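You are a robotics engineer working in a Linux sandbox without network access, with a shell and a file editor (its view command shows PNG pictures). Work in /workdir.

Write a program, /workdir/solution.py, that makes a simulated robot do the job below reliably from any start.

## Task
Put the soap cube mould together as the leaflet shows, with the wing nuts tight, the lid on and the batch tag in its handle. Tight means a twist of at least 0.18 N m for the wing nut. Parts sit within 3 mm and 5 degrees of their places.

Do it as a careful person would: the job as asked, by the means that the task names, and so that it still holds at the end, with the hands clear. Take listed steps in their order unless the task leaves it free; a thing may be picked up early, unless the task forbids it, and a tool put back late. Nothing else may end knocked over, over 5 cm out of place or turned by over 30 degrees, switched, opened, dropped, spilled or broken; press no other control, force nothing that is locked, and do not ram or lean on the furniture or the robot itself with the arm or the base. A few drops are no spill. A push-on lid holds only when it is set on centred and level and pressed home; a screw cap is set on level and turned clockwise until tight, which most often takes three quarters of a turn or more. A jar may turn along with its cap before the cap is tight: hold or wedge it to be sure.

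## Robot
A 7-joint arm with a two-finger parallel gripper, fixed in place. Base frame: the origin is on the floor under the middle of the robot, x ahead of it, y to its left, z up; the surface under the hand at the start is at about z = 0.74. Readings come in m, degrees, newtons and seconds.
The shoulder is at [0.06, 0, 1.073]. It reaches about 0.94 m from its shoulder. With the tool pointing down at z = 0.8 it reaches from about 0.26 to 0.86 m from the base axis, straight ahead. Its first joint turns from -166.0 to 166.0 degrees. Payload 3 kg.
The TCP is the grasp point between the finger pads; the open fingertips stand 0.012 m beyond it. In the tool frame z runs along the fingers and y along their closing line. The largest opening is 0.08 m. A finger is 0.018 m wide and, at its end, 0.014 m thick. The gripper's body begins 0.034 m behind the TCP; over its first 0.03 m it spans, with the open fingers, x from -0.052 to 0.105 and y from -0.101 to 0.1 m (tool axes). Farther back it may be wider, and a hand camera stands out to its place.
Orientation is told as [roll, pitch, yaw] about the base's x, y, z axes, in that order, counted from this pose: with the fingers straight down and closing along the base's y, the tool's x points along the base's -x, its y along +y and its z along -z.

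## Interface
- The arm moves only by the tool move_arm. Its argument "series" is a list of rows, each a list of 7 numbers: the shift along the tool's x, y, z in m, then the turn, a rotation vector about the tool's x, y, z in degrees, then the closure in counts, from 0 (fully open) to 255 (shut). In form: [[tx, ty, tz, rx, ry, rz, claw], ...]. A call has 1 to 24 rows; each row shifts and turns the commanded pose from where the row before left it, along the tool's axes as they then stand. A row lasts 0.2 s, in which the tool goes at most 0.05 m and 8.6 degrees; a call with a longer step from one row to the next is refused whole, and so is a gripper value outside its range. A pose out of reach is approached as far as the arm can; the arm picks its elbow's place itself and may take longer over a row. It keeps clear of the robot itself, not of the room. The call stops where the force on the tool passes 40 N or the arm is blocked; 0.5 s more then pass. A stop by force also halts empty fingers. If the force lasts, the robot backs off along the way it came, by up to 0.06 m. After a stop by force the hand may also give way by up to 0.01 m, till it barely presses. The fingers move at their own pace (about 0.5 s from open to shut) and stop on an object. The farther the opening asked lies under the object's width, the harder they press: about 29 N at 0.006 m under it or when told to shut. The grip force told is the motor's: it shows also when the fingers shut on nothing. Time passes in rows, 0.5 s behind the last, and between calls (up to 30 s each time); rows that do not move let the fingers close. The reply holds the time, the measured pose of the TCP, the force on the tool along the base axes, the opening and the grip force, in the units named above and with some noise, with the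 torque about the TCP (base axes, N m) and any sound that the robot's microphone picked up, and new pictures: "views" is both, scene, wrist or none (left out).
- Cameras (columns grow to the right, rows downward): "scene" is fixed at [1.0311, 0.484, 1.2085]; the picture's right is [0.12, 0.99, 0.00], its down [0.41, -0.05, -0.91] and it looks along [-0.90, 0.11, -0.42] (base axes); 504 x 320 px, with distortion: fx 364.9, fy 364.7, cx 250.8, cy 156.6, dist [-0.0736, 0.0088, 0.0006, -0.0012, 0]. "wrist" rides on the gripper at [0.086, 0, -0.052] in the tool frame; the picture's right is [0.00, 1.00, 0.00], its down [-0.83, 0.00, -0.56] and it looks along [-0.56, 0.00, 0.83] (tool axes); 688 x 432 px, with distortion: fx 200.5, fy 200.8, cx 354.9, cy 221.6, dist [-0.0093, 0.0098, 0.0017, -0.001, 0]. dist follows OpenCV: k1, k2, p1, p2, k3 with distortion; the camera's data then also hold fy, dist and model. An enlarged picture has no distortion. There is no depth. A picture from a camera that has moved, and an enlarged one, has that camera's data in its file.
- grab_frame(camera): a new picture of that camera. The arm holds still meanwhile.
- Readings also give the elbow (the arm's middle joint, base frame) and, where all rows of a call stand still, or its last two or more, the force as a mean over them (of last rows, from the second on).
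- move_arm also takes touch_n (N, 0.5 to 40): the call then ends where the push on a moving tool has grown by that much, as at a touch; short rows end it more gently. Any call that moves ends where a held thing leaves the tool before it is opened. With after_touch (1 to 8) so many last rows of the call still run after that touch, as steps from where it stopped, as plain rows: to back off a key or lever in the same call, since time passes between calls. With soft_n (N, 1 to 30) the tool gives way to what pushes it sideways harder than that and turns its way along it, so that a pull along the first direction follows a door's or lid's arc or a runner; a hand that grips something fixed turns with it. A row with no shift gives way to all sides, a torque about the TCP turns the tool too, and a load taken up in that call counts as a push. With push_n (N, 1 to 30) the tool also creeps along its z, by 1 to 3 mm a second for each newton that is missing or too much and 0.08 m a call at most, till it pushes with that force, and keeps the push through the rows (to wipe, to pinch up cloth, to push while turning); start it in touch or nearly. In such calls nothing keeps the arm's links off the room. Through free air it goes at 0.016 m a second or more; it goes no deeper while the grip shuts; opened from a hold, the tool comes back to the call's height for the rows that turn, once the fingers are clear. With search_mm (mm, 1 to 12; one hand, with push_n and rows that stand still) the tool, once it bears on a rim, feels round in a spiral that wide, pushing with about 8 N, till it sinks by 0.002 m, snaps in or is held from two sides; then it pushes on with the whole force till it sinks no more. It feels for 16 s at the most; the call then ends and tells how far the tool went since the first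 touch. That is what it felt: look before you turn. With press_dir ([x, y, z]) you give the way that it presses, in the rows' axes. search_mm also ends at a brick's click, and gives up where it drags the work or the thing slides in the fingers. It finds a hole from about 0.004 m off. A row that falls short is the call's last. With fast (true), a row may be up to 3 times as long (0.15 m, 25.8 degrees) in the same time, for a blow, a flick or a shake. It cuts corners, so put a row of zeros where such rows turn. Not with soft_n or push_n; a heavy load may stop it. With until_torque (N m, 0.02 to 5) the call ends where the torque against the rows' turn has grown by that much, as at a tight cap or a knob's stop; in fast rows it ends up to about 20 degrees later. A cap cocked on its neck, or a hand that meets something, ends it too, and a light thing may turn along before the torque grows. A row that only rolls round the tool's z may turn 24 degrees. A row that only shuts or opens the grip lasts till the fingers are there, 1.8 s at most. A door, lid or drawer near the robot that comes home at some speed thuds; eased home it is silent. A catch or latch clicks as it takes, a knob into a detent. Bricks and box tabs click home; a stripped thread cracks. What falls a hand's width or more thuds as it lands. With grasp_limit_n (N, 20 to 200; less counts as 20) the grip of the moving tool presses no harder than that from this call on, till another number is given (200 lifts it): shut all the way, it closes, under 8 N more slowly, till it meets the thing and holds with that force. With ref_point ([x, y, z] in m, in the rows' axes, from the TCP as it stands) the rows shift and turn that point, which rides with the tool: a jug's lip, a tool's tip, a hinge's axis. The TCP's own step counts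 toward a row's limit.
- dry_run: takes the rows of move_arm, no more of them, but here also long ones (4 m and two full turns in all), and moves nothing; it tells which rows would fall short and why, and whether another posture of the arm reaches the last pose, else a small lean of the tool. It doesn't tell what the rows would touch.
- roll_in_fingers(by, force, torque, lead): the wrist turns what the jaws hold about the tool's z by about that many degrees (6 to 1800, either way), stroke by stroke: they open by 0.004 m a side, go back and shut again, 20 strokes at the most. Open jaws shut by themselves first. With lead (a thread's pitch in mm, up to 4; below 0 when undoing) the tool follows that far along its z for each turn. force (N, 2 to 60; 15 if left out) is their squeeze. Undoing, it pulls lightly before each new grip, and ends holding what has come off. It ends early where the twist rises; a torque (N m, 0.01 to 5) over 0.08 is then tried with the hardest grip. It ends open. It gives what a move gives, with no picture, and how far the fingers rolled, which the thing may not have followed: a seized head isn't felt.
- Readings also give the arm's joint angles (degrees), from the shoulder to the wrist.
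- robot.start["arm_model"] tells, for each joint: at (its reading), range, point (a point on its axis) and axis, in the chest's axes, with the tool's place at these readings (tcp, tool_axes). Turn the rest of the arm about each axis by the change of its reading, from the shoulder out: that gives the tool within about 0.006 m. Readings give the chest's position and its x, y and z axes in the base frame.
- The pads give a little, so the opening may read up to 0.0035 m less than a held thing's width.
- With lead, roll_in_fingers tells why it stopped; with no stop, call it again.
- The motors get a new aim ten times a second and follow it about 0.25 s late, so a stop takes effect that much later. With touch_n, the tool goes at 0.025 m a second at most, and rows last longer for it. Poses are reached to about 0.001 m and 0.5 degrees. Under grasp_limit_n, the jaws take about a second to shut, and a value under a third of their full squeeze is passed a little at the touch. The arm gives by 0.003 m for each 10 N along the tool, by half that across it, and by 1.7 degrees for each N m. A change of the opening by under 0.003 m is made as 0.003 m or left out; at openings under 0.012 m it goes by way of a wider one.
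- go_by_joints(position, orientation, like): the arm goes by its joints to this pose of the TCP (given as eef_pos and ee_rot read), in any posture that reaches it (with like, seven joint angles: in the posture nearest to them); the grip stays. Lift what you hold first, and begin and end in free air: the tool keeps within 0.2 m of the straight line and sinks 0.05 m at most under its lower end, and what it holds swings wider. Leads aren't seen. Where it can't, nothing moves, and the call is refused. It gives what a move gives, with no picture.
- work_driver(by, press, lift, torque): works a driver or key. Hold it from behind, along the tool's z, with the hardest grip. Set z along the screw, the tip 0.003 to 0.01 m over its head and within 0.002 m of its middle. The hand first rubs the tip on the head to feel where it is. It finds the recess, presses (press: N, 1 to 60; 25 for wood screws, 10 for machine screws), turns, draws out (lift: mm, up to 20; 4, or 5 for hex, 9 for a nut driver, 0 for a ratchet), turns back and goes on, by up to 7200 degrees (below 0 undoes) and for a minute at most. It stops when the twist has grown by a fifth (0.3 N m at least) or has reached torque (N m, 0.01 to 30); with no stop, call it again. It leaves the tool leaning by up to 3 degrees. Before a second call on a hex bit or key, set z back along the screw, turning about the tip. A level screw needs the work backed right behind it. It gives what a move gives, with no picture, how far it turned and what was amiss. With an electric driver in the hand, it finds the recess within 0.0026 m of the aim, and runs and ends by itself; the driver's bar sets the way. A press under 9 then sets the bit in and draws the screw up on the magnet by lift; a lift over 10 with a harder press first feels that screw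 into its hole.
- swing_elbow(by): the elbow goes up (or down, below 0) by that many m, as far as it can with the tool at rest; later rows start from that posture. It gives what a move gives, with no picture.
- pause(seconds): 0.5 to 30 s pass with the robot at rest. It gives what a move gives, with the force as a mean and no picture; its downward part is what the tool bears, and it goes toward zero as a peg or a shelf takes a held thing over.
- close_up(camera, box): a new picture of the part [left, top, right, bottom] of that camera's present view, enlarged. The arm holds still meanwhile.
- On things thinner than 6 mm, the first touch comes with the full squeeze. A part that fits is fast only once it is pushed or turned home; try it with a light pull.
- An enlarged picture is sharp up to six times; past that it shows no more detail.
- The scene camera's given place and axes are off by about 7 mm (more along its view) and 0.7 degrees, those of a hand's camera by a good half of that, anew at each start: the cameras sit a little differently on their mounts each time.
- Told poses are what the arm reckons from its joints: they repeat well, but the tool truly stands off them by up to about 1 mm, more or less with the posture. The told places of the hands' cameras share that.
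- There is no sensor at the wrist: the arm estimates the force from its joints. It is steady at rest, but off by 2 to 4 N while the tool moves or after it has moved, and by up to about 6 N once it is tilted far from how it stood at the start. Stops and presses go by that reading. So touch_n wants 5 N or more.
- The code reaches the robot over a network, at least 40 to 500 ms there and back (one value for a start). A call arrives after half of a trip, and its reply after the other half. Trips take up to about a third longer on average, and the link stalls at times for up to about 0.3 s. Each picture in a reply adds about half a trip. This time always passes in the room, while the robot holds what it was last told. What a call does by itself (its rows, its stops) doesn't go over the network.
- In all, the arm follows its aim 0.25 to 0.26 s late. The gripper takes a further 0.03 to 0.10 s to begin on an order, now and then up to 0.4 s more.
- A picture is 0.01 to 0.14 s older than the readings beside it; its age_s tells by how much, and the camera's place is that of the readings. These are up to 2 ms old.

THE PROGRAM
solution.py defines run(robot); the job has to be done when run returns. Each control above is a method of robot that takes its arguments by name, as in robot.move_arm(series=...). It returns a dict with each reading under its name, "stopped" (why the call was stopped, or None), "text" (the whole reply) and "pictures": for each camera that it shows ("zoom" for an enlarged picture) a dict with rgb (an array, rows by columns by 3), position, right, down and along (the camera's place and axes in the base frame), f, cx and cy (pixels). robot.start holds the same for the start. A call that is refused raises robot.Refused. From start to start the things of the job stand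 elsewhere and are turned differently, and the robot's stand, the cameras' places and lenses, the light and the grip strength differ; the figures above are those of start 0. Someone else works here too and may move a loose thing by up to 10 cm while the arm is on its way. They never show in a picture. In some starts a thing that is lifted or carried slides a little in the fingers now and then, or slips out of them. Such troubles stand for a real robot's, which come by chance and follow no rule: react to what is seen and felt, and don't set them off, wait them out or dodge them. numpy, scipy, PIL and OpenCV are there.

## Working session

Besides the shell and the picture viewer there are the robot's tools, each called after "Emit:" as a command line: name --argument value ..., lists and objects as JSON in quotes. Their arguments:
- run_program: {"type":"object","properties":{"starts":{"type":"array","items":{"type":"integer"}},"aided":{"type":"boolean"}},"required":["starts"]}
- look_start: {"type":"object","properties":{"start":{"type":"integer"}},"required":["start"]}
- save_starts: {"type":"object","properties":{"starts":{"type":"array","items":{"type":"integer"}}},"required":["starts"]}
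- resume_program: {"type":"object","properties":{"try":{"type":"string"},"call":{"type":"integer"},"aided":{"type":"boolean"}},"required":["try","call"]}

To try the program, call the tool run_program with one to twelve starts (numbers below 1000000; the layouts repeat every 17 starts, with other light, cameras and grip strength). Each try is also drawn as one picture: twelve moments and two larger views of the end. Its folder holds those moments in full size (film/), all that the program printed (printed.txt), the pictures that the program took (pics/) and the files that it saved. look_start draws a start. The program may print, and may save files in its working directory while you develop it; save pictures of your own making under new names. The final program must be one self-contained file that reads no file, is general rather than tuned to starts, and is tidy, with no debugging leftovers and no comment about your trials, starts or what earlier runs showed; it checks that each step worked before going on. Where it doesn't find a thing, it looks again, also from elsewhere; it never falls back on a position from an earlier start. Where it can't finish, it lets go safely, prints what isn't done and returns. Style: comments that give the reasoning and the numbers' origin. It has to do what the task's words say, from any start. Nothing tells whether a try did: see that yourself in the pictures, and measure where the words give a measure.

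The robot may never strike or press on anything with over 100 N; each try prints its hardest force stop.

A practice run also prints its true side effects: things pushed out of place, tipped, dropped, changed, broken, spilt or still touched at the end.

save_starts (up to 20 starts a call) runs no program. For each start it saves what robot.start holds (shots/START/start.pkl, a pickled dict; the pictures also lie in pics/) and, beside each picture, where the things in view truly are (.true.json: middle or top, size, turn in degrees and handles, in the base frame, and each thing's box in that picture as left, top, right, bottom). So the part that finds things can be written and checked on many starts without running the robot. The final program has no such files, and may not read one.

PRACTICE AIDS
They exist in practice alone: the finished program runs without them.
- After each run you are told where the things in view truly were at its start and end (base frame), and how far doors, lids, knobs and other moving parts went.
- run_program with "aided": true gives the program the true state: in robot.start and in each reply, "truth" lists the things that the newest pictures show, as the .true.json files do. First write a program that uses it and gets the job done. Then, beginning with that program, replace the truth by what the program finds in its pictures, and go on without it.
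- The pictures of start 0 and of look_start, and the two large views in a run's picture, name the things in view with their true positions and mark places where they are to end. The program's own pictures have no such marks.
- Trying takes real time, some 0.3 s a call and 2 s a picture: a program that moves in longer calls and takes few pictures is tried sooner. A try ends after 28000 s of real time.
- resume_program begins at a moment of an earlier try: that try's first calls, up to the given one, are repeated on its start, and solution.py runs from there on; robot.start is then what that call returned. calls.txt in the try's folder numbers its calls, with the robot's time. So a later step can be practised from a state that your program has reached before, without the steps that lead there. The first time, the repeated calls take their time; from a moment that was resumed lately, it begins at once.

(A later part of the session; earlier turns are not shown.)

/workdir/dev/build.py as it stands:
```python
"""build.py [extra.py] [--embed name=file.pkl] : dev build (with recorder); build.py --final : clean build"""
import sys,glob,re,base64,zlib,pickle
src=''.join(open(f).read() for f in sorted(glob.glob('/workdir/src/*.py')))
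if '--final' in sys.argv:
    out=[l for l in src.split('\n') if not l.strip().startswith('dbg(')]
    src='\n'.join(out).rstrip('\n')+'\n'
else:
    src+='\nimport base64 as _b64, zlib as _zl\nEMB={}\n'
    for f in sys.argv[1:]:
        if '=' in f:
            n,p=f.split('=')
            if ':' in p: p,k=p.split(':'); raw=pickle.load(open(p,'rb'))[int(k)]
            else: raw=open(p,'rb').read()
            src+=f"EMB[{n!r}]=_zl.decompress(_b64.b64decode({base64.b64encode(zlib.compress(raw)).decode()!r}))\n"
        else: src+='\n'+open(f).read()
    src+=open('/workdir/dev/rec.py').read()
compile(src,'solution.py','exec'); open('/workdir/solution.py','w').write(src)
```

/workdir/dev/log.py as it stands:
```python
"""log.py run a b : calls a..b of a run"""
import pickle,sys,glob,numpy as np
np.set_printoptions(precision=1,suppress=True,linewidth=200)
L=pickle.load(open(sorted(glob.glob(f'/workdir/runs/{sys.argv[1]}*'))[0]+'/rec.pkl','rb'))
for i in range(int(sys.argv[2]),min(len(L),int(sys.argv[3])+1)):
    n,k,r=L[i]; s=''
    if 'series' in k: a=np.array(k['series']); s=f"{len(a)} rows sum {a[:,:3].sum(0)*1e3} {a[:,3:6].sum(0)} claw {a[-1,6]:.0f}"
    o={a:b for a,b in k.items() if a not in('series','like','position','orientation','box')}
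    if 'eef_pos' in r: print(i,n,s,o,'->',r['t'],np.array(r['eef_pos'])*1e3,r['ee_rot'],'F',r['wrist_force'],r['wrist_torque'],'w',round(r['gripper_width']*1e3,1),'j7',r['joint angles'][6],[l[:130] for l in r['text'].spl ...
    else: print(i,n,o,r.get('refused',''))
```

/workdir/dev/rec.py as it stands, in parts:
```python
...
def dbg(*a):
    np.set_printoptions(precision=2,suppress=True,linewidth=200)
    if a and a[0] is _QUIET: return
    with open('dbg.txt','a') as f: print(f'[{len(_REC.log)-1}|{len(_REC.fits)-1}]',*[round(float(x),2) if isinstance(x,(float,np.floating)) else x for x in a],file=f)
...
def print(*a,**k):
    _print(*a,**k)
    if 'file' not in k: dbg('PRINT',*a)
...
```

```bash
cd /workdir && grep -l 'left the tool' runs/*/dbg.txt | while read f; do echo $f; grep -B8 -A3 'left the tool' $f | grep '=====\|left the tool\|PRINT\|lifted' | cut -c1-170; done; ls runs | sed -n '15,50p' | tr '\n' ' '; python3 dev/log.py 030_start39 186 200 | cut -c1-220
```

```text
runs/021_start0/dbg.txt
[584|211]    stopped: stopped in row 2: the held thing left the tool; the commanded pose is  [ 0.4 -0.6  0.5] [0.14 0.18 0.64] 17.7
[591|235] ===== nut [ 0.12 -0.07] pitch 0.0 yaws 329.13 65.13 t 987.5
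runs/024_start26/dbg.txt
[353|127] ===== clamp bar grasp 0 0 0 yaw -45 way 0.0 t 456.9
[362|128]   lifted 35.3 [ 1.2  0.8 -0.7] [-0.04  0.04  0.01]
[363|128]    stopped: stopped in row 5: the held thing left the tool; the commanded pose is  [ 0.3  0.1 -0.4] [-0.06 -0.07 -0.11] 0.0
[363|128] PRINT the arm was stopped on its way: stopped in row 5: the held thing left the tool; the commanded pose is now the measured one; looking again
[383|137] ===== clamp bar grasp 0 0 0 yaw -44 way 0.0 t 493.4
runs/030_start39/dbg.txt
[183|86] ===== short wall grasp 0 0 0 yaw 91 way 0.0 t 222.1
[192|88]   lifted 11.0 [-2.2  0.   0.3] [-0.11 -0.3  -0.21]
[193|88]    stopped: stopped in row 5: the held thing left the tool; the commanded pose is  [-2.   1.   1.8] [-0.22 -0.13 -0.12] 0.0
[193|88] PRINT the arm was stopped on its way: stopped in row 5: the held thing left the tool; the commanded pose is now the measured one; looking again
[216|117] ===== short wall grasp 0 0 0 yaw 1 way 0.0 t 260.5
runs/030_start66/dbg.txt
[716|402]    stopped: stopped in row 1: the held thing left the tool; the commanded pose is  [-0.3  0.6 -1.3] [-0.2   0.13 -0.02] 20.5
013_start3 013_start4 013_start5 013_start6 013_start7 013_start8 014_start0 014_start10 014_start11 014_start12 014_start13 014_start14 014_start15 014_start16 014_start3 014_start4 014_start8 014_start9 015_start0 016_start0 017_start0 018_start0 019_start0 020_start0 020_start14 020_start3 021_start0 021_start14 021_start16 021_start3 022_start0 023_start0 024_start19 024_start23 024_start26 024_start29 186 move_arm 1 rows sum [0. 0. 0.] [0. 0. 0.] claw 96 {} -> 227.9 [493.7 560.1 877.8] [-0.1, 0.0, 90.9] F [-1.2, -0.2, 1.6] [-0.18, -0.2, 0.06] w 49.9 j7 -37.4 ['mean force: [-1.28, -0.23, 1.94]']
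187 close_up {'camera': 'wrist'} 
188 move_arm 1 rows sum [0. 0. 0.] [0. 0. 0.] claw 183 {} -> 229.1 [493.8 560.1 877.8] [-0.1, 0.0, 90.8] F [-1.1, -0.2, 1.7] [-0.2, -0.2, 0.06] w 22.8 j7 -37.4 ['mean force: [-1.16, -0.26, 1.63]']
189 move_arm 4 rows sum [  0.2 -49.6  58.7] [-0. -0. -0.] claw 183 {} -> 230.5 [544.  560.5 819. ] [0.0, 0.0, 90.9] F [-2.5, 1.2, 2.0] [-0.18, -0.33, 0.05] w 22.8 j7 -40.4 
190 move_arm 7 rows sum [ 0. -0. 25.] [-0.  0.  0.] claw 183 {'touch_n': 10} -> 232.5 [543.8 560.8 793.5] [-0.1, 0.0, 90.9] F [-1.3, -0.5, 3.4] [-0.07, -0.25, 0.11] w 22.8 j7 -40.3 
191 move_arm 1 rows sum [0. 0. 0.] [0. 0. 0.] claw 255 {} -> 233.5 [543.9 560.8 793.6] [-0.1, 0.0, 90.9] F [-1.3, -0.6, 3.7] [-0.05, -0.25, 0.11] w 11.0 j7 -40.3 ['mean force: [-1.24, -0.44, 3.45]']
192 move_arm 4 rows sum [ -0.   0. -25.] [0. 0. 0.] claw 255 {} -> 234.9 [543.7 560.7 818.6] [0.0, 0.0, 90.9] F [-2.2, 0.0, 0.3] [-0.11, -0.3, -0.21] w 11.0 j7 -40.3 
193 move_arm 5 rows sum [   0.   -0. -131.] [-0.  0.  0.] claw 255 {} -> 236.3 [544.2 560.5 934.1] [-0.2, -0.2, 90.8] F [-2.0, 1.0, 1.8] [-0.22, -0.13, -0.12] w 0.0 j7 -40.2 ['stopped in row 5: the held thing left the to
194 move_arm 1 rows sum [0. 0. 0.] [0. 0. 0.] claw 183 {} -> 237.3 [544.3 560.  933.4] [0.0, 0.0, 90.8] F [-1.0, 0.9, 1.8] [-0.18, -0.1, -0.01] w 23.0 j7 -40.3 ['mean force: [-1.24, 0.8, 1.83]']
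195 move_arm 1 rows sum [ -0.1  -0.1 -15.9] [-0.  0.  0.] claw 183 {} -> 238.1 [544.3 560.  948.8] [0.0, -0.1, 90.8] F [-0.1, 0.4, 0.7] [-0.09, -0.02, -0.04] w 23.0 j7 -40.3 
196 go_by_joints  {} -> 240.1 [ 143.3  676.7 1088.7] [0.2, 19.9, 92.4] F [-0.8, 2.3, 1.8] [-0.23, -0.12, -0.05] w 23.0 j7 -9.0 
197 move_arm 2 rows sum [-0.  0.  0.] [ 0.  0. -0.] claw 183 {} -> 241.1 [ 143.5  676.7 1088.7] [0.3, 19.9, 92.4] F [-0.5, 2.3, 1.6] [-0.23, -0.1, -0.06] w 23.0 j7 -9.0 ['mean force: [-0.53, 2.29, 1.6]']
198 close_up {'camera': 'wrist'} 
199 go_by_joints  {} -> 244.8 [-275.4  564.2 1028. ] [-0.1, 20.0, 90.9] F [-0.3, 0.8, 1.0] [-0.24, -0.09, -0.01] w 23.0 j7 29.3 
200 move_arm 2 rows sum [ 0. -0. -0.] [ 0.  0. -0.] claw 183 {} -> 245.8 [-275.3  564.4 1028.1] [0.0, 20.0, 90.8] F [-0.7, 1.3, 1.1] [-0.31, -0.12, 0.02] w 23.0 j7 29.3 ['mean force: [-0.65, 1.29, 1.1]']
```

```bash
cd /workdir && python3 dev/build.py && cat > dev/rep.py <<'E'
"rep.py RUNPREFIX: short report on each try of a batch"
import sys,glob,re
for d in sorted(glob.glob(f'/workdir/runs/{sys.argv[1]}*'),key=lambda d:int(d.split('start')[-1])):
    T=open(d+'/dbg.txt').read().split('\n'); s=int(d.split('start')[-1]); steps=[]
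    for l in T:
        if '=====' in l: steps.append([''.join(w[0] for w in l.split('=====')[1].split('grasp')[0].split('[')[0].split()),0])
        elif '  down ' in l: steps[-1][1]+=1
    print(s,f'L{s%17}',' '.join(f'{a}{b or ""}' for a,b in steps))
    for l in T:
        if 'PRINT' in l or 'Error' in l or ('stopped:' in l and not re.search('changed by as much|torque grew',l)): print('    ',l[:150])
E
```

```text
(no output)
```

Emit:
run_program --starts '[68,69,70,73,74,75,76,79,80,81,82,84]'

```text
start 68: the program ran to its end; ended at 1497 s after 868 calls; force stops 0; side effects: none; picture: runs/043_start68/film.png
truly, at the start (base frame, m): cube mould base middle [0.165, 0.67, 0.793], turned 0.0 degrees; long mould wall middle [-0.115, 0.565, 0.774], turned 0.0 degrees; short mould wall middle [0.52, 0.605, 0.774], turned -90.0 degrees; long divider middle [0.46, 0.75, 0.771], turned 0.0 degrees; clamp bar middle [0.165, 0.535, 0.762], turned 90.0 degrees; long mould wall middle [-0.115, 0.51, 0.774], turned 180.0 degrees; short mould wall middle [0.565, 0.605, 0.774], turned 90.0 degrees; long divider middle [0.46, 0.708, 0.771], turned 0.0 degrees; clamp bar middle [0.165, 0.473, 0.762], turned 90.0 degrees; short divider middle [0.35, 0.605, 0.771], turned 90.0 degrees; short divider middle [0.391, 0.605, 0.771], turned 90.0 degrees; short divider middle [0.432, 0.605, 0.771], turned 90.0 degrees; short divider middle [0.473, 0.605, 0.771], turned 90.0 degrees; mould lid middle [-0.167, 0.719, 0.767], turned 18.0 degrees; batch tag middle [0.535, 0.49, 0.774], turned 0.0 degrees; wing nut middle [0.452, 0.469, 0.758], turned 166.0 degrees
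truly, at the end (base frame, m): cube mould base middle [0.165, 0.671, 0.793], turned 0.0 degrees; long mould wall middle [0.166, 0.741, 0.794], turned 0.0 degrees; short mould wall middle [0.272, 0.672, 0.794], turned -90.0 degrees; long divider middle [0.166, 0.651, 0.791], turned 0.0 degrees; clamp bar middle [0.29, 0.67, 0.824], turned -180.0 degrees; long mould wall middle [0.166, 0.601, 0.794], turned -180.0 degrees; short mould wall middle [0.06, 0.671, 0.794], turned 90.0 degrees; long divider middle [0.166, 0.692, 0.791], turned 0.0 degrees; clamp bar middle [0.04, 0.671, 0.824], turned 0.0 degrees; short divider middle [0.104, 0.672, 0.791], turned -90.0 degrees; short divider middle [0.145, 0.671, 0.791], turned -90.0 degrees; short divider middle [0.186, 0.671, 0.791], turned 90.0 degrees; short divider middle [0.227, 0.672, 0.791], turned 90.0 degrees; mould lid middle [0.166, 0.671, 0.832], turned 0.0 degrees; batch tag middle [0.166, 0.671, 0.861], turned 0.0 degrees; wing nut middle [0.041, 0.741, 0.838], turned -5.0 degrees
real s 2284 cpu 193

start 69: the program ran to its end; ended at 2036 s after 1173 calls; force stops 0; side effects: none; picture: runs/043_start69/film.png
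truly, at the start (base frame, m): cube mould base middle [0.16, 0.622, 0.793], turned 0.0 degrees; long mould wall middle [-0.158, 0.519, 0.774], turned -3.0 degrees; short mould wall middle [0.515, 0.557, 0.774], turned -90.0 degrees; long divider middle [0.455, 0.702, 0.771], turned 0.0 degrees; clamp bar middle [0.16, 0.487, 0.762], turned 90.0 degrees; long mould wall middle [-0.097, 0.415, 0.774], turned -8.0 degrees; short mould wall middle [0.56, 0.558, 0.774], turned 90.0 degrees; long divider middle [0.455, 0.66, 0.771], turned 0.0 degrees; clamp bar middle [0.16, 0.425, 0.762], turned 90.0 degrees; short divider middle [0.345, 0.557, 0.771], turned 90.0 degrees; short divider middle [0.386, 0.557, 0.771], turned 90.0 degrees; short divider middle [0.427, 0.557, 0.771], turned 90.0 degrees; short divider middle [0.468, 0.557, 0.771], turned 90.0 degrees; mould lid middle [-0.13, 0.685, 0.767], turned -8.0 degrees; batch tag middle [0.53, 0.443, 0.774], turned 0.0 degrees; wing nut middle [0.347, 0.442, 0.758], turned -175.0 degrees
truly, at the end (base frame, m): cube mould base middle [0.161, 0.622, 0.793], turned 0.0 degrees; long mould wall middle [0.161, 0.692, 0.794], turned 0.0 degrees; short mould wall middle [0.267, 0.623, 0.794], turned -90.0 degrees; long divider middle [0.161, 0.602, 0.791], turned 0.0 degrees; clamp bar middle [0.286, 0.623, 0.824], turned -180.0 degrees; long mould wall middle [0.161, 0.551, 0.794], turned -180.0 degrees; short mould wall middle [0.056, 0.622, 0.794], turned 90.0 degrees; long divider middle [0.161, 0.643, 0.791], turned 0.0 degrees; clamp bar middle [0.037, 0.621, 0.824], turned 0.0 degrees; short divider middle [0.1, 0.622, 0.791], turned -90.0 degrees; short divider middle [0.14, 0.622, 0.791], turned -90.0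 degrees; short divider middle [0.181, 0.623, 0.791], turned 90.0 degrees; short divider middle [0.222, 0.623, 0.791], turned 90.0 degrees; mould lid middle [0.163, 0.638, 0.852], turned -8.0 degrees; batch tag middle [0.53, 0.443, 0.774], turned 0.0 degrees; wing nut middle [0.037, 0.551, 0.838], turned -4.0 degrees
the arm was stopped on its way: the held thing left the tool; the commanded pose is now the measured one; looking again
a wing nut is not where it was; looking again
the arm was stopped on its way: the held thing left the tool; the commanded pose is now the measured one; looking again
the arm was stopped on its way: the held thing left the tool; the commanded pose is now the measured one; looking again
no lid was found; looking again
no lid was found; looking again
no lid was found; looking again
Stopped: no lid was found. Not done: lid, batch tag.
real s 2673 cpu 341

start 70: the program ran to its end; ended at 1885 s after 946 calls; force stops 0; side effects: none; picture: runs/043_start70/film.png
truly, at the start (base frame, m): cube mould base middle [0.185, 0.721, 0.793], turned -1.0 degrees; long mould wall middle [-0.098, 0.623, 0.774], turned -1.0 degrees; short mould wall middle [0.538, 0.647, 0.774], turned -91.0 degrees; long divider middle [0.482, 0.793, 0.771], turned -1.0 degrees; clamp bar middle [0.182, 0.586, 0.762], turned 89.0 degrees; long mould wall middle [-0.143, 0.581, 0.774], turned 1.0 degrees; short mould wall middle [0.583, 0.646, 0.774], turned 89.0 degrees; long divider middle [0.481, 0.751, 0.771], turned -1.0 degrees; clamp bar middle [0.18, 0.524, 0.762], turned 89.0 degrees; short divider middle [0.368, 0.651, 0.771], turned 89.0 degrees; short divider middle [0.409, 0.65, 0.771], turned 89.0 degrees; short divider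 middle [0.45, 0.649, 0.771], turned 89.0 degrees; short divider middle [0.491, 0.648, 0.771], turned 89.0 degrees; mould lid middle [-0.099, 0.748, 0.767], turned -1.0 degrees; batch tag middle [0.55, 0.531, 0.774], turned -1.0 degrees; wing nut middle [0.471, 0.488, 0.758], turned -170.0 degrees
truly, at the end (base frame, m): cube mould base middle [0.186, 0.72, 0.793], turned -2.0 degrees; long mould wall middle [0.189, 0.791, 0.794], turned -2.0 degrees; short mould wall middle [0.293, 0.718, 0.794], turned -92.0 degrees; long divider middle [0.186, 0.7, 0.791], turned -2.0 degrees; clamp bar middle [0.311, 0.715, 0.824], turned 178.0 degrees; long mould wall middle [0.185, 0.65, 0.794], turned 178.0 degrees; short mould wall middle [0.082, 0.725, 0.794], turned 88.0 degrees; long divider middle [0.188, 0.741, 0.791], turned -2.0 degrees; clamp bar middle [0.062, 0.724, 0.824], turned 178.0 degrees; short divider middle [0.127, 0.723, 0.791], turned -92.0 degrees; short divider middle [0.167, 0.722, 0.791], turned 88.0 degrees; short divider middle [0.207, 0.72, 0.791], turned 88.0 degrees; short divider middle [0.248, 0.719, 0.791], turned 88.0 degrees; mould lid middle [-0.099, 0.748, 0.767], turned -1.0 degrees; batch tag middle [0.55, 0.531, 0.774], turned -1.0 degrees; wing nut middle [0.313, 0.786, 0.838], turned -140.0 degrees
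the arm found no way to a pose; looking again
the arm found no way to a pose; looking again
the arm found no way to a pose; looking again
the arm was stopped on its way: a row fell short; looking again
Stopped: the arm found no way to a pose. Not done: wing nut, lid, batch tag.
real s 2405 cpu 238

start 73: the program ran to its end; ended at 3935 s after 2254 calls; force stops 0; side effects: none; picture: runs/043_start73/film.png
truly, at the start (base frame, m): cube mould base middle [0.143, 0.619, 0.793], turned 1.0 degrees; long mould wall middle [-0.189, 0.524, 0.774], turned 0.0 degrees; short mould wall middle [0.498, 0.56, 0.774], turned -89.0 degrees; long divider middle [0.436, 0.704, 0.771], turned 1.0 degrees; clamp bar middle [0.145, 0.484, 0.762], turned 91.0 degrees; long mould wall middle [-0.135, 0.454, 0.774], turned -179.0 degrees; short mould wall middle [0.544, 0.561, 0.774], turned 91.0 degrees; long divider middle [0.437, 0.662, 0.771], turned 1.0 degrees; clamp bar middle [0.146, 0.422, 0.762], turned 91.0 degrees; short divider middle [0.329, 0.557, 0.771], turned 91.0 degrees; short divider middle [0.37, 0.558, 0.771], turned 91.0 degrees; short divider middle [0.411, 0.559, 0.771], turned 91.0 degrees; short divider middle [0.452, 0.559, 0.771], turned 91.0 degrees; mould lid middle [-0.143, 0.634, 0.767], turned 1.0 degrees; batch tag middle [0.516, 0.445, 0.774], turned 1.0 degrees; wing nut middle [0.438, 0.376, 0.747], turned 168.0 degrees
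truly, at the end (base frame, m): cube mould base middle [0.141, 0.617, 0.793], turned 2.0 degrees; long mould wall middle [0.139, 0.688, 0.794], turned 2.0 degrees; short mould wall middle [0.247, 0.62, 0.794], turned -88.0 degrees; long divider middle [0.142, 0.597, 0.791], turned 2.0 degrees; clamp bar middle [0.266, 0.621, 0.824], turned 2.0 degrees; long mould wall middle [0.144, 0.547, 0.794], turned -178.0 degrees; short mould wall middle [0.036, 0.614, 0.794], turned 92.0 degrees; long divider middle [0.14, 0.637, 0.791], turned 2.0 degrees; clamp bar middle [0.016, 0.614, 0.824], turned 2.0 degrees; short divider middle [0.08, 0.615, 0.791], turned -88.0 degrees; short divider middle [0.121, 0.616, 0.791], turned 92.0 degrees; short divider middle [0.161, 0.618, 0.791], turned 92.0 degrees; short divider middle [0.202, 0.619, 0.791], turned 92.0 degrees; mould lid middle [-0.143, 0.634, 0.767], turned 1.0 degrees; batch tag middle [0.516, 0.445, 0.774], turned 1.0 degrees; wing nut middle [0.019, 0.544, 0.838], turned -5.0 degrees
the short divider would not go in; looking again
a wing nut is not where it was; looking again
the arm found no way to a pose; looking again
the arm was stopped on its way: the held thing left the tool; the commanded pose is now the measured one; looking again
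the arm found no way to a pose; looking again
no wing nut was found; looking again
no wing nut was found; looking again
no wing nut was found; looking again
no wing nut was found; looking again
Stopped: no wing nut was found. Not done: wing nut, lid, batch tag.
real s 4653 cpu 1232

start 74: the program ran to its end; ended at 1730 s after 1003 calls; force stops 0; side effects: none; picture: runs/043_start74/film.png
truly, at the start (base frame, m): cube mould base middle [0.165, 0.72, 0.793], turned 0.0 degrees; long mould wall middle [-0.212, 0.617, 0.774], turned 171.0 degrees; short mould wall middle [0.52, 0.655, 0.774], turned -90.0 degrees; long divider middle [0.46, 0.8, 0.771], turned 0.0 degrees; clamp bar middle [0.165, 0.585, 0.762], turned 90.0 degrees; long mould wall middle [-0.082, 0.55, 0.774], turned -5.0 degrees; short mould wall middle [0.565, 0.655, 0.774], turned 90.0 degrees; long divider middle [0.46, 0.758, 0.771], turned 0.0 degrees; clamp bar middle [0.165, 0.523, 0.762], turned 90.0 degrees; short divider middle [0.35, 0.655, 0.771], turned 90.0 degrees; short divider middle [0.391, 0.655, 0.771], turned 90.0 degrees; short divider middle [0.432, 0.655, 0.771], turned 90.0 degrees; short divider middle [0.473, 0.655, 0.771], turned 90.0 degrees; mould lid middle [-0.118, 0.748, 0.767], turned 176.0 degrees; batch tag middle [0.535, 0.54, 0.774], turned 0.0 degrees; wing nut middle [0.289, 0.57, 0.758], turned 23.0 degrees
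truly, at the end (base frame, m): cube mould base middle [0.166, 0.718, 0.793], turned 0.0 degrees; long mould wall middle [0.165, 0.648, 0.794], turned 180.0 degrees; short mould wall middle [0.271, 0.718, 0.794], turned -90.0 degrees; long divider middle [0.165, 0.698, 0.791], turned 0.0 degrees; clamp bar middle [0.291, 0.718, 0.824], turned 0.0 degrees; long mould wall middle [0.166, 0.788, 0.794], turned 0.0 degrees; short mould wall middle [0.059, 0.719, 0.794], turned 90.0 degrees; long divider middle [0.165, 0.739, 0.791], turned 0.0 degrees; clamp bar middle [0.041, 0.718, 0.824], turned 0.0 degrees; short divider middle [0.104, 0.719, 0.791], turned 90.0 degrees; short divider middle [0.145, 0.718, 0.791], turned -90.0 degrees; short divider middle [0.185, 0.718, 0.791], turned 90.0 degrees; short divider middle [0.226, 0.718, 0.791], turned 90.0 degrees; mould lid middle [-0.113, 0.649, 0.767], turned 177.0 degrees; batch tag middle [0.535, 0.54, 0.774], turned 0.0 degrees; wing nut middle [0.041, 0.648, 0.838], turned 168.0 degrees
the mould was not found again; looking again
the fingers missed the lid; looking again
the mould was not found again; looking again
the mould was not found again; looking again
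Stopped: the mould was not found again. Not done: lid, batch tag.
real s 2405 cpu 220

start 75: the program ran to its end; ended at 1594 s after 941 calls; force stops 0; side effects: none; picture: runs/043_start75/film.png
truly, at the start (base frame, m): cube mould base middle [0.145, 0.729, 0.793], turned -2.0 degrees; long mould wall middle [-0.139, 0.635, 0.774], turned -2.0 degrees; short mould wall middle [0.497, 0.65, 0.774], turned -92.0 degrees; long divider middle [0.443, 0.797, 0.771], turned -2.0 degrees; clamp bar middle [0.14, 0.594, 0.762], turned 88.0 degrees; long mould wall middle [-0.141, 0.58, 0.774], turned 178.0 degrees; short mould wall middle [0.542, 0.648, 0.774], turned 88.0 degrees; long divider middle [0.441, 0.755, 0.771], turned -2.0 degrees; clamp bar middle [0.137, 0.532, 0.762], turned 88.0 degrees; short divider middle [0.327, 0.656, 0.771], turned 88.0 degrees; short divider middle [0.368, 0.655, 0.771], turned 88.0 degrees; short divider middle [0.409, 0.653, 0.771], turned 88.0 degrees; short divider middle [0.45, 0.652, 0.771], turned 88.0 degrees; mould lid middle [-0.18, 0.781, 0.767], turned -94.0 degrees; batch tag middle [0.507, 0.534, 0.774], turned -2.0 degrees; wing nut middle [0.288, 0.494, 0.758], turned 55.0 degrees
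truly, at the end (base frame, m): cube mould base middle [0.143, 0.723, 0.793], turned -4.0 degrees; long mould wall middle [0.148, 0.792, 0.794], turned -4.0 degrees; short mould wall middle [0.248, 0.715, 0.794], turned -94.0 degrees; long divider middle [0.141, 0.702, 0.791], turned -4.0 degrees; clamp bar middle [0.267, 0.713, 0.824], turned 176.0 degrees; long mould wall middle [0.138, 0.653, 0.794], turned 176.0 degrees; short mould wall middle [0.038, 0.731, 0.794], turned 86.0 degrees; long divider middle [0.144, 0.743, 0.791], turned -4.0 degrees; clamp bar middle [0.019, 0.731, 0.824], turned 176.0 degrees; short divider middle [0.082, 0.727, 0.791], turned -94.0 degrees; short divider middle [0.122, 0.724, 0.791], turned -94.0 degrees; short divider middle [0.163, 0.721, 0.791], turned 86.0 degrees; short divider middle [0.203, 0.718, 0.791], turned 86.0 degrees; mould lid middle [0.143, 0.722, 0.832], turned 176.0 degrees; batch tag middle [0.143, 0.722, 0.861], turned -4.0 degrees; wing nut middle [0.024, 0.801, 0.838], turned 178.0 degrees
the arm was stopped on its way: stopped in row 6: the held thing left the tool; the commanded pose is now the measured one; looking again
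the fingers missed the clamp bar; looking again
the fingers missed the lid; looking again
real s 2216 cpu 214

start 76: the program ran to its end; ended at 2310 s after 1175 calls; force stops 0; side effects: none; picture: runs/043_start76/film.png
truly, at the start (base frame, m): cube mould base middle [0.099, 0.706, 0.793], turned 0.0 degrees; long mould wall middle [-0.18, 0.6, 0.774], turned 0.0 degrees; short mould wall middle [0.454, 0.642, 0.774], turned -90.0 degrees; long divider middle [0.394, 0.787, 0.771], turned 0.0 degrees; clamp bar middle [0.1, 0.571, 0.762], turned 90.0 degrees; long mould wall middle [-0.137, 0.505, 0.774], turned -179.0 degrees; short mould wall middle [0.5, 0.642, 0.774], turned 90.0 degrees; long divider middle [0.394, 0.745, 0.771], turned 0.0 degrees; clamp bar middle [0.1, 0.509, 0.762], turned 90.0 degrees; short divider middle [0.285, 0.642, 0.771], turned 90.0 degrees; short divider middle [0.326, 0.642, 0.771], turned 90.0 degrees; short divider middle [0.367, 0.642, 0.771], turned 90.0 degrees; short divider middle [0.408, 0.642, 0.771], turned 90.0 degrees; mould lid middle [-0.183, 0.752, 0.767], turned 90.0 degrees; batch tag middle [0.47, 0.527, 0.774], turned 0.0 degrees; wing nut middle [0.237, 0.586, 0.758], turned 98.0 degrees
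truly, at the end (base frame, m): cube mould base middle [0.101, 0.705, 0.793], turned 0.0 degrees; long mould wall middle [0.101, 0.775, 0.794], turned 0.0 degrees; short mould wall middle [0.207, 0.706, 0.794], turned -90.0 degrees; long divider middle [0.101, 0.685, 0.791], turned 0.0 degrees; clamp bar middle [0.226, 0.706, 0.824], turned 0.0 degrees; long mould wall middle [0.101, 0.636, 0.794], turned -180.0 degrees; short mould wall middle [-0.004, 0.705, 0.794], turned 90.0 degrees; long divider middle [0.101, 0.726, 0.791], turned 0.0 degrees; clamp bar middle [-0.023, 0.706, 0.824], turned 0.0 degrees; short divider middle [0.04, 0.706, 0.791], turned -90.0 degrees; short divider middle [0.081, 0.706, 0.791], turned 90.0 degrees; short divider middle [0.121, 0.706, 0.791], turned 90.0 degrees; short divider middle [0.162, 0.707, 0.791], turned 90.0 degrees; mould lid middle [0.1, 0.705, 0.832], turned 0.0 degrees; batch tag middle [0.1, 0.706, 0.861], turned 0.0 degrees; wing nut middle [-0.024, 0.775, 0.838], turned 173.0 degrees
the arm was stopped on its way: a row fell short; looking again
the arm found no way to a pose; looking again
the arm found no way to a pose; looking again
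the arm found no way to a pose; looking again
the arm found no way to a pose; looking again
real s 2898 cpu 311

start 79: the program ran to its end; ended at 1478 s after 862 calls; force stops 0; side effects: none; picture: runs/043_start79/film.png
truly, at the start (base frame, m): cube mould base middle [0.2, 0.614, 0.793], turned 0.0 degrees; long mould wall middle [-0.079, 0.507, 0.774], turned 0.0 degrees; short mould wall middle [0.555, 0.552, 0.774], turned -90.0 degrees; long divider middle [0.494, 0.697, 0.771], turned 0.0 degrees; clamp bar middle [0.201, 0.479, 0.762], turned 90.0 degrees; long mould wall middle [-0.079, 0.452, 0.774], turned -180.0 degrees; short mould wall middle [0.601, 0.553, 0.774], turned 90.0 degrees; long divider middle [0.495, 0.655, 0.771], turned 0.0 degrees; clamp bar middle [0.202, 0.417, 0.762], turned 90.0 degrees; short divider middle [0.386, 0.551, 0.771], turned 90.0 degrees; short divider middle [0.427, 0.551, 0.771], turned 90.0 degrees; short divider middle [0.468, 0.552, 0.771], turned 90.0 degrees; short divider middle [0.509, 0.552, 0.771], turned 90.0 degrees; mould lid middle [-0.112, 0.677, 0.767], turned -92.0 degrees; batch tag middle [0.572, 0.437, 0.774], turned 0.0 degrees; wing nut middle [0.337, 0.44, 0.758], turned 90.0 degrees
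truly, at the end (base frame, m): cube mould base middle [0.2, 0.612, 0.793], turned 0.0 degrees; long mould wall middle [0.201, 0.682, 0.794], turned 0.0 degrees; short mould wall middle [0.306, 0.613, 0.794], turned -90.0 degrees; long divider middle [0.2, 0.593, 0.791], turned 0.0 degrees; clamp bar middle [0.325, 0.612, 0.824], turned 180.0 degrees; long mould wall middle [0.2, 0.542, 0.794], turned 180.0 degrees; short mould wall middle [0.094, 0.613, 0.794], turned 90.0 degrees; long divider middle [0.2, 0.634, 0.791], turned 0.0 degrees; clamp bar middle [0.075, 0.613, 0.824], turned 0.0 degrees; short divider middle [0.139, 0.613, 0.791], turned 89.0 degrees; short divider middle [0.179, 0.613, 0.791], turned 90.0 degrees; short divider middle [0.22, 0.613, 0.791], turned 89.0 degrees; short divider middle [0.261, 0.613, 0.791], turned 89.0 degrees; mould lid middle [0.199, 0.613, 0.832], turned 180.0 degrees; batch tag middle [0.199, 0.613, 0.861], turned 0.0 degrees; wing nut middle [0.324, 0.542, 0.838], turned 147.0 degrees
real s 2198 cpu 193

start 80: the program ran to its end; ended at 1664 s after 911 calls; force stops 0; side effects: none; picture: runs/043_start80/film.png
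truly, at the start (base frame, m): cube mould base middle [0.215, 0.62, 0.793], turned 0.0 degrees; long mould wall middle [-0.065, 0.515, 0.774], turned 0.0 degrees; short mould wall middle [0.57, 0.555, 0.774], turned -90.0 degrees; long divider middle [0.51, 0.7, 0.771], turned 0.0 degrees; clamp bar middle [0.215, 0.485, 0.762], turned 90.0 degrees; long mould wall middle [-0.151, 0.42, 0.774], turned 4.0 degrees; short mould wall middle [0.615, 0.555, 0.774], turned 90.0 degrees; long divider middle [0.51, 0.658, 0.771], turned 0.0 degrees; clamp bar middle [0.215, 0.423, 0.762], turned 90.0 degrees; short divider middle [0.4, 0.555, 0.771], turned 90.0 degrees; short divider middle [0.441, 0.555, 0.771], turned 90.0 degrees; short divider middle [0.482, 0.555, 0.771], turned 90.0 degrees; short divider middle [0.523, 0.555, 0.771], turned 90.0 degrees; mould lid middle [-0.097, 0.665, 0.767], turned -158.0 degrees; batch tag middle [0.585, 0.44, 0.774], turned 0.0 degrees; wing nut middle [0.355, 0.405, 0.758], turned -128.0 degrees
truly, at the end (base frame, m): cube mould base middle [0.215, 0.621, 0.793], turned 0.0 degrees; long mould wall middle [0.215, 0.691, 0.794], turned 0.0 degrees; short mould wall middle [0.321, 0.622, 0.794], turned -90.0 degrees; long divider middle [0.215, 0.601, 0.791], turned 0.0 degrees; clamp bar middle [0.34, 0.62, 0.824], turned 180.0 degrees; long mould wall middle [0.215, 0.55, 0.794], turned 180.0 degrees; short mould wall middle [0.11, 0.622, 0.794], turned 90.0 degrees; long divider middle [0.215, 0.642, 0.791], turned 0.0 degrees; clamp bar middle [0.091, 0.621, 0.824], turned 180.0 degrees; short divider middle [0.154, 0.622, 0.791], turned -90.0 degrees; short divider middle [0.195, 0.621, 0.791], turned -90.0 degrees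; short divider middle [0.235, 0.622, 0.791], turned 90.0 degrees; short divider middle [0.276, 0.622, 0.791], turned 90.0 degrees; mould lid middle [0.215, 0.621, 0.832], turned 180.0 degrees; batch tag middle [0.216, 0.622, 0.861], turned 0.0 degrees; wing nut middle [0.34, 0.69, 0.838], turned -31.0 degrees
real s 2365 cpu 221

start 81: the program ran to its end; ended at 2094 s after 1013 calls; force stops 0; side effects: none; picture: runs/043_start81/film.png
truly, at the start (base frame, m): cube mould base middle [0.165, 0.72, 0.793], turned 0.0 degrees; long mould wall middle [-0.115, 0.615, 0.774], turned 0.0 degrees; short mould wall middle [0.52, 0.655, 0.774], turned -90.0 degrees; long divider middle [0.46, 0.8, 0.771], turned 0.0 degrees; clamp bar middle [0.165, 0.585, 0.762], turned 90.0 degrees; long mould wall middle [-0.19, 0.533, 0.774], turned 12.0 degrees; short mould wall middle [0.565, 0.655, 0.774], turned 90.0 degrees; long divider middle [0.46, 0.758, 0.771], turned 0.0 degrees; clamp bar middle [0.165, 0.523, 0.762], turned 90.0 degrees; short divider middle [0.35, 0.655, 0.771], turned 90.0 degrees; short divider middle [0.391, 0.655, 0.771], turned 90.0 degrees; short divider middle [0.432, 0.655, 0.771], turned 90.0 degrees; short divider middle [0.473, 0.655, 0.771], turned 90.0 degrees; mould lid middle [-0.134, 0.735, 0.767], turned -9.0 degrees; batch tag middle [0.535, 0.54, 0.774], turned 0.0 degrees; wing nut middle [0.296, 0.479, 0.751], turned -116.0 degrees
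truly, at the end (base frame, m): cube mould base middle [0.165, 0.719, 0.793], turned 0.0 degrees; long mould wall middle [0.165, 0.79, 0.794], turned 0.0 degrees; short mould wall middle [0.271, 0.72, 0.794], turned -90.0 degrees; long divider middle [0.165, 0.699, 0.791], turned 0.0 degrees; clamp bar middle [0.29, 0.72, 0.824], turned 0.0 degrees; long mould wall middle [0.164, 0.65, 0.794], turned 180.0 degrees; short mould wall middle [0.059, 0.721, 0.794], turned 90.0 degrees; long divider middle [0.165, 0.74, 0.791], turned 0.0 degrees; clamp bar middle [0.041, 0.719, 0.824], turned 0.0 degrees; short divider middle [0.104, 0.72, 0.791], turned -90.0 degrees; short divider middle [0.144, 0.72, 0.791], turned 90.0 degrees; short divider middle [0.185, 0.72, 0.791], turned 90.0 degrees; short divider middle [0.226, 0.72, 0.791], turned 90.0 degrees; mould lid middle [0.165, 0.719, 0.832], turned 0.0 degrees; batch tag middle [0.165, 0.719, 0.861], turned 0.0 degrees; wing nut middle [0.041, 0.79, 0.838], turned -12.0 degrees
the arm was stopped on its way: stopped in row 5: the held thing left the tool; the commanded pose is now the measured one; looking again
real s 2683 cpu 270

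start 82: the program ran to its end; ended at 13 s after 14 calls; force stops 0; side effects: none; picture: runs/043_start82/film.png
truly, at the start (base frame, m): cube mould base middle [0.165, 0.72, 0.793], turned 0.0 degrees; long mould wall middle [-0.115, 0.615, 0.774], turned 0.0 degrees; short mould wall middle [0.52, 0.655, 0.774], turned -90.0 degrees; long divider middle [0.46, 0.8, 0.771], turned 0.0 degrees; clamp bar middle [0.165, 0.585, 0.762], turned 90.0 degrees; long mould wall middle [-0.115, 0.56, 0.774], turned 180.0 degrees; short mould wall middle [0.565, 0.655, 0.774], turned 90.0 degrees; long divider middle [0.46, 0.758, 0.771], turned 0.0 degrees; clamp bar middle [0.165, 0.523, 0.762], turned 90.0 degrees; short divider middle [0.35, 0.655, 0.771], turned 90.0 degrees; short divider middle [0.391, 0.655, 0.771], turned 90.0 degrees; short divider middle [0.432, 0.655, 0.771], turned 90.0 degrees; short divider middle [0.473, 0.655, 0.771], turned 90.0 degrees; mould lid middle [-0.19, 0.776, 0.767], turned 131.0 degrees; batch tag middle [0.535, 0.54, 0.774], turned 0.0 degrees; wing nut middle [0.3, 0.545, 0.758], turned 90.0 degrees
truly, at the end (base frame, m): cube mould base middle [0.165, 0.72, 0.793], turned 0.0 degrees; long mould wall middle [-0.115, 0.615, 0.774], turned 0.0 degrees; short mould wall middle [0.52, 0.655, 0.774], turned -90.0 degrees; long divider middle [0.46, 0.8, 0.771], turned 0.0 degrees; clamp bar middle [0.165, 0.585, 0.762], turned 90.0 degrees; long mould wall middle [-0.115, 0.56, 0.774], turned 180.0 degrees; short mould wall middle [0.565, 0.655, 0.774], turned 90.0 degrees; long divider middle [0.46, 0.758, 0.771], turned 0.0 degrees; clamp bar middle [0.165, 0.523, 0.762], turned 90.0 degrees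; short divider middle [0.35, 0.655, 0.771], turned 90.0 degrees; short divider middle [0.391, 0.655, 0.771], turned 90.0 degrees; short divider middle [0.432, 0.655, 0.771], turned 90.0 degrees; short divider middle [0.473, 0.655, 0.771], turned 90.0 degrees; mould lid middle [-0.19, 0.776, 0.767], turned 131.0 degrees; batch tag middle [0.535, 0.54, 0.774], turned 0.0 degrees; wing nut middle [0.3, 0.545, 0.758], turned 90.0 degrees
Stopped: the base was not seen well enough. Not done: long wall, long wall, short wall, short wall, long divider, long divider, short divider, short divider, short divider, short divider, clamp bar, clamp bar, wing nut, wing nut, wing nut, wing nut, lid, batch tag.
real s 58 cpu 10

start 84: the program ran to its end; ended at 2615 s after 1233 calls; force stops 0; side effects: none; picture: runs/043_start84/film.png
truly, at the start (base frame, m): cube mould base middle [0.215, 0.67, 0.793], turned 0.0 degrees; long mould wall middle [-0.151, 0.554, 0.774], turned -3.0 degrees; short mould wall middle [0.57, 0.605, 0.774], turned -90.0 degrees; long divider middle [0.51, 0.75, 0.771], turned 0.0 degrees; clamp bar middle [0.215, 0.535, 0.762], turned 90.0 degrees; long mould wall middle [-0.149, 0.477, 0.774], turned -10.0 degrees; short mould wall middle [0.615, 0.605, 0.774], turned 90.0 degrees; long divider middle [0.51, 0.708, 0.771], turned 0.0 degrees; clamp bar middle [0.215, 0.473, 0.762], turned 90.0 degrees; short divider middle [0.4, 0.605, 0.771], turned 90.0 degrees; short divider middle [0.441, 0.605, 0.771], turned 90.0 degrees; short divider middle [0.482, 0.605, 0.771], turned 90.0 degrees; short divider middle [0.523, 0.605, 0.771], turned 90.0 degrees; mould lid middle [-0.14, 0.731, 0.767], turned -53.0 degrees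; batch tag middle [0.585, 0.49, 0.774], turned 0.0 degrees; wing nut middle [0.641, 0.42, 0.747], turned 5.0 degrees
truly, at the end (base frame, m): cube mould base middle [0.217, 0.674, 0.793], turned -2.0 degrees; long mould wall middle [0.219, 0.744, 0.794], turned -2.0 degrees; short mould wall middle [0.323, 0.671, 0.794], turned -92.0 degrees; long divider middle [0.217, 0.654, 0.791], turned -2.0 degrees; clamp bar middle [0.341, 0.67, 0.824], turned 178.0 degrees; long mould wall middle [0.215, 0.604, 0.794], turned 178.0 degrees; short mould wall middle [0.112, 0.677, 0.794], turned 88.0 degrees; long divider middle [0.218, 0.695, 0.791], turned -2.0 degrees; clamp bar middle [0.092, 0.678, 0.824], turned 178.0 degrees; short divider middle [0.157, 0.676, 0.791], turned -92.0 degrees; short divider middle [0.197, 0.676, 0.791], turned 88.0 degrees; short divider middle [0.238, 0.674, 0.791], turned 88.0 degrees; short divider middle [0.278, 0.673, 0.791], turned 88.0 degrees; mould lid middle [-0.14, 0.731, 0.767], turned -53.0 degrees; batch tag middle [0.585, 0.49, 0.774], turned 0.0 degrees; wing nut middle [0.094, 0.747, 0.838], turned 169.0 degrees
the arm was stopped on its way: the held thing left the tool; the commanded pose is now the measured one; looking again
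the arm found no way to a pose; looking again
the arm found no way to a pose; looking again
the arm was stopped on its way: stopped in row 3: the held thing left the tool; the commanded pose is now the measured one; looking again
the arm found no way to a pose; looking again
the arm was stopped on its way: stopped in row 4: the held thing left the tool; the commanded pose is now the measured one; looking again
a wing nut is not where it was set down; looking again
the arm found no way to a pose; looking again
Stopped: the arm was stopped on its way: a row fell short. Not done: wing nut, lid, batch tag.
real s 3023 cpu 408
```

```bash
cd /workdir
python3 dev/rep.py 043 | sed 's/the commanded pose is.*//; s/the arm was stopped on its way/WAY/; s/looking again//' | grep -v 'PRINT real\|PRINT WAY'
```

```text
68 L0 lw2 lw2 sw2 sw2 ld2 ld2 sd2 sd2 sd2 sd2 cb3 cb1 n n n n l1 bt2
69 L1 lw2 lw3 sw2 sw2 ld2 ld2 sd2 sd2 sd2 sd2 cb3 cb1 n n n n n n n l
     [537|285]    stopped: the held thing left the tool; 
     [584|367] PRINT a wing nut is not where it was; 
     [642|449]    stopped: the held thing left the tool; 
     [1028|742]    stopped: the held thing left the tool; 
     [1065|755] PRINT no lid was found; 
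     [1101|768] PRINT no lid was found; 
     [1137|781] PRINT no lid was found; 
     [1173|792] PRINT Stopped: no lid was found. Not done: lid, batch tag.
70 L2 lw2 lw3 sw3 sw2 ld2 ld2 sd2 sd2 sd2 sd2 cb3 cb1 n n n n n n n n
     [756|414] PRINT the arm found no way to a pose; 
     [800|448] PRINT the arm found no way to a pose; 
     [847|482] PRINT the arm found no way to a pose; 
     [892|516]    stopped: a row fell short [ 1.6 -5.3  2. ] [ 0.2   0.08 -0.05] 31.5
     [941|550] PRINT Stopped: the arm found no way to a pose. Not done: wing nut, lid, batch tag.
73 L5 lw3 lw2 sw3 sw2 ld2 ld2 sd2 sd26 sd2 sd2 sd2 cb1 cb4 n n n n n n n n n n n n
     [393|152] PRINT the short divider would not go in; 
     [694|507] PRINT a wing nut is not where it was; 
     [1047|934] PRINT the arm found no way to a pose; 
     [1098|992]    stopped: the held thing left the tool; 
     [1252|1316] PRINT the arm found no way to a pose; 
     [1562|1767] PRINT no wing nut was found; 
     [1736|2094] PRINT no wing nut was found; 
     [1903|2397] PRINT no wing nut was found; 
     [2086|2748] PRINT no wing nut was found; 
     [2253|3051] PRINT Stopped: no wing nut was found. Not done: wing nut, lid, batch tag.
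74 L6 lw3 lw3 sw2 sw2 ld2 ld2 sd2 sd2 sd2 sd2 cb3 cb1 n n n n l l l l l
     [840|473] PRINT the mould was not found again; 
     [872|483] PRINT the fingers missed the lid; 
     [913|501] PRINT the mould was not found again; 
     [954|519] PRINT the mould was not found again; 
     [998|537] PRINT Stopped: the mould was not found again. Not done: lid, batch tag.
75 L7 lw3 lw2 sw2 sw2 ld2 ld3 sd2 sd2 sd2 sd2 cb1 cb1 n n n n l l1 bt2
     [48|33]    stopped: stopped in row 6: the held thing left the tool; 
     [79|56]    stopped: stopped in row 4: the held thing left the tool; 
     [79|56] PRINT the fingers missed the clamp bar; 
     [575|304]    stopped: stopped in row 1: the held thing left the tool; 
     [848|457]    stopped: stopped in row 2: the held thing left the tool; 
     [864|482]    stopped: stopped in row 4: the held thing left the tool; 
     [864|482] PRINT the fingers missed the lid; 
76 L8 lw2 lw3 sw2 sw2 ld2 ld2 sd2 sd2 sd2 sd2 cb2 cb3 n n n n n n n n n l1 bt2
     [613|313]    stopped: stopped in row 2: the held thing left the tool; 
     [634|338]    stopped: a row fell short [-1.   2.6  2.6] [-0.21 -0.18  0.01] 14.7
     [830|497] PRINT the arm found no way to a pose; 
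     [878|531] PRINT the arm found no way to a pose; 
     [922|565] PRINT the arm found no way to a pose; 
     [970|599] PRINT the arm found no way to a pose; 
79 L11 lw2 lw2 sw2 sw2 ld2 ld2 sd2 sd2 sd2 sd2 cb3 cb1 n n n n l1 bt2
     [798|436]    stopped: stopped in row 2: the held thing left the tool; 
80 L12 lw3 lw2 sw2 sw2 ld2 ld2 sd2 sd2 sd2 sd2 cb2 cb1 n n n n l1 bt2
81 L13 lw3 lw2 sw2 sw2 ld2 ld2 sd2 sd2 sd2 sd2 cb1 cb2 n n n n n l1 bt2
     [535|283]    stopped: stopped in row 5: the held thing left the tool; 
82 L14 
     [14|0] PRINT Stopped: the base was not seen well enough. Not done: long wall, long wall, short wall, short wall, long divider, long divider, short div
84 L16 lw3 lw3 sw2 sw2 ld2 ld2 sd2 sd2 sd2 sd2 cb2 cb1 n n n n n n n n n n n n
     [462|282]    stopped: the held thing left the tool; 
     [629|463]    stopped: stopped in row 3: the held thing left the tool; 
     [766|564] PRINT the arm found no way to a pose; 
     [821|622] PRINT the arm found no way to a pose; 
     [897|705]    stopped: stopped in row 3: the held thing left the tool; 
     [1016|789]    stopped: stopped in row 1: the held thing left the tool; 
     [1018|789]    stopped: stopped in row 2: the held thing left the tool; 
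     [1038|814] PRINT the arm found no way to a pose; 
     [1083|848]    stopped: stopped in row 4: the held thing left the tool; 
     [1139|906] PRINT a wing nut is not where it was set down; 
     [1179|940] PRINT the arm found no way to a pose; 
     [1227|974]    stopped: a row fell short [ 1.7 -1.8  1.3] [0.1  0.02 0.39] 31.4
     [1227|974] PRINT Stopped: WAY: a row fell short. Not done: wing nut, lid, batch tag.
```

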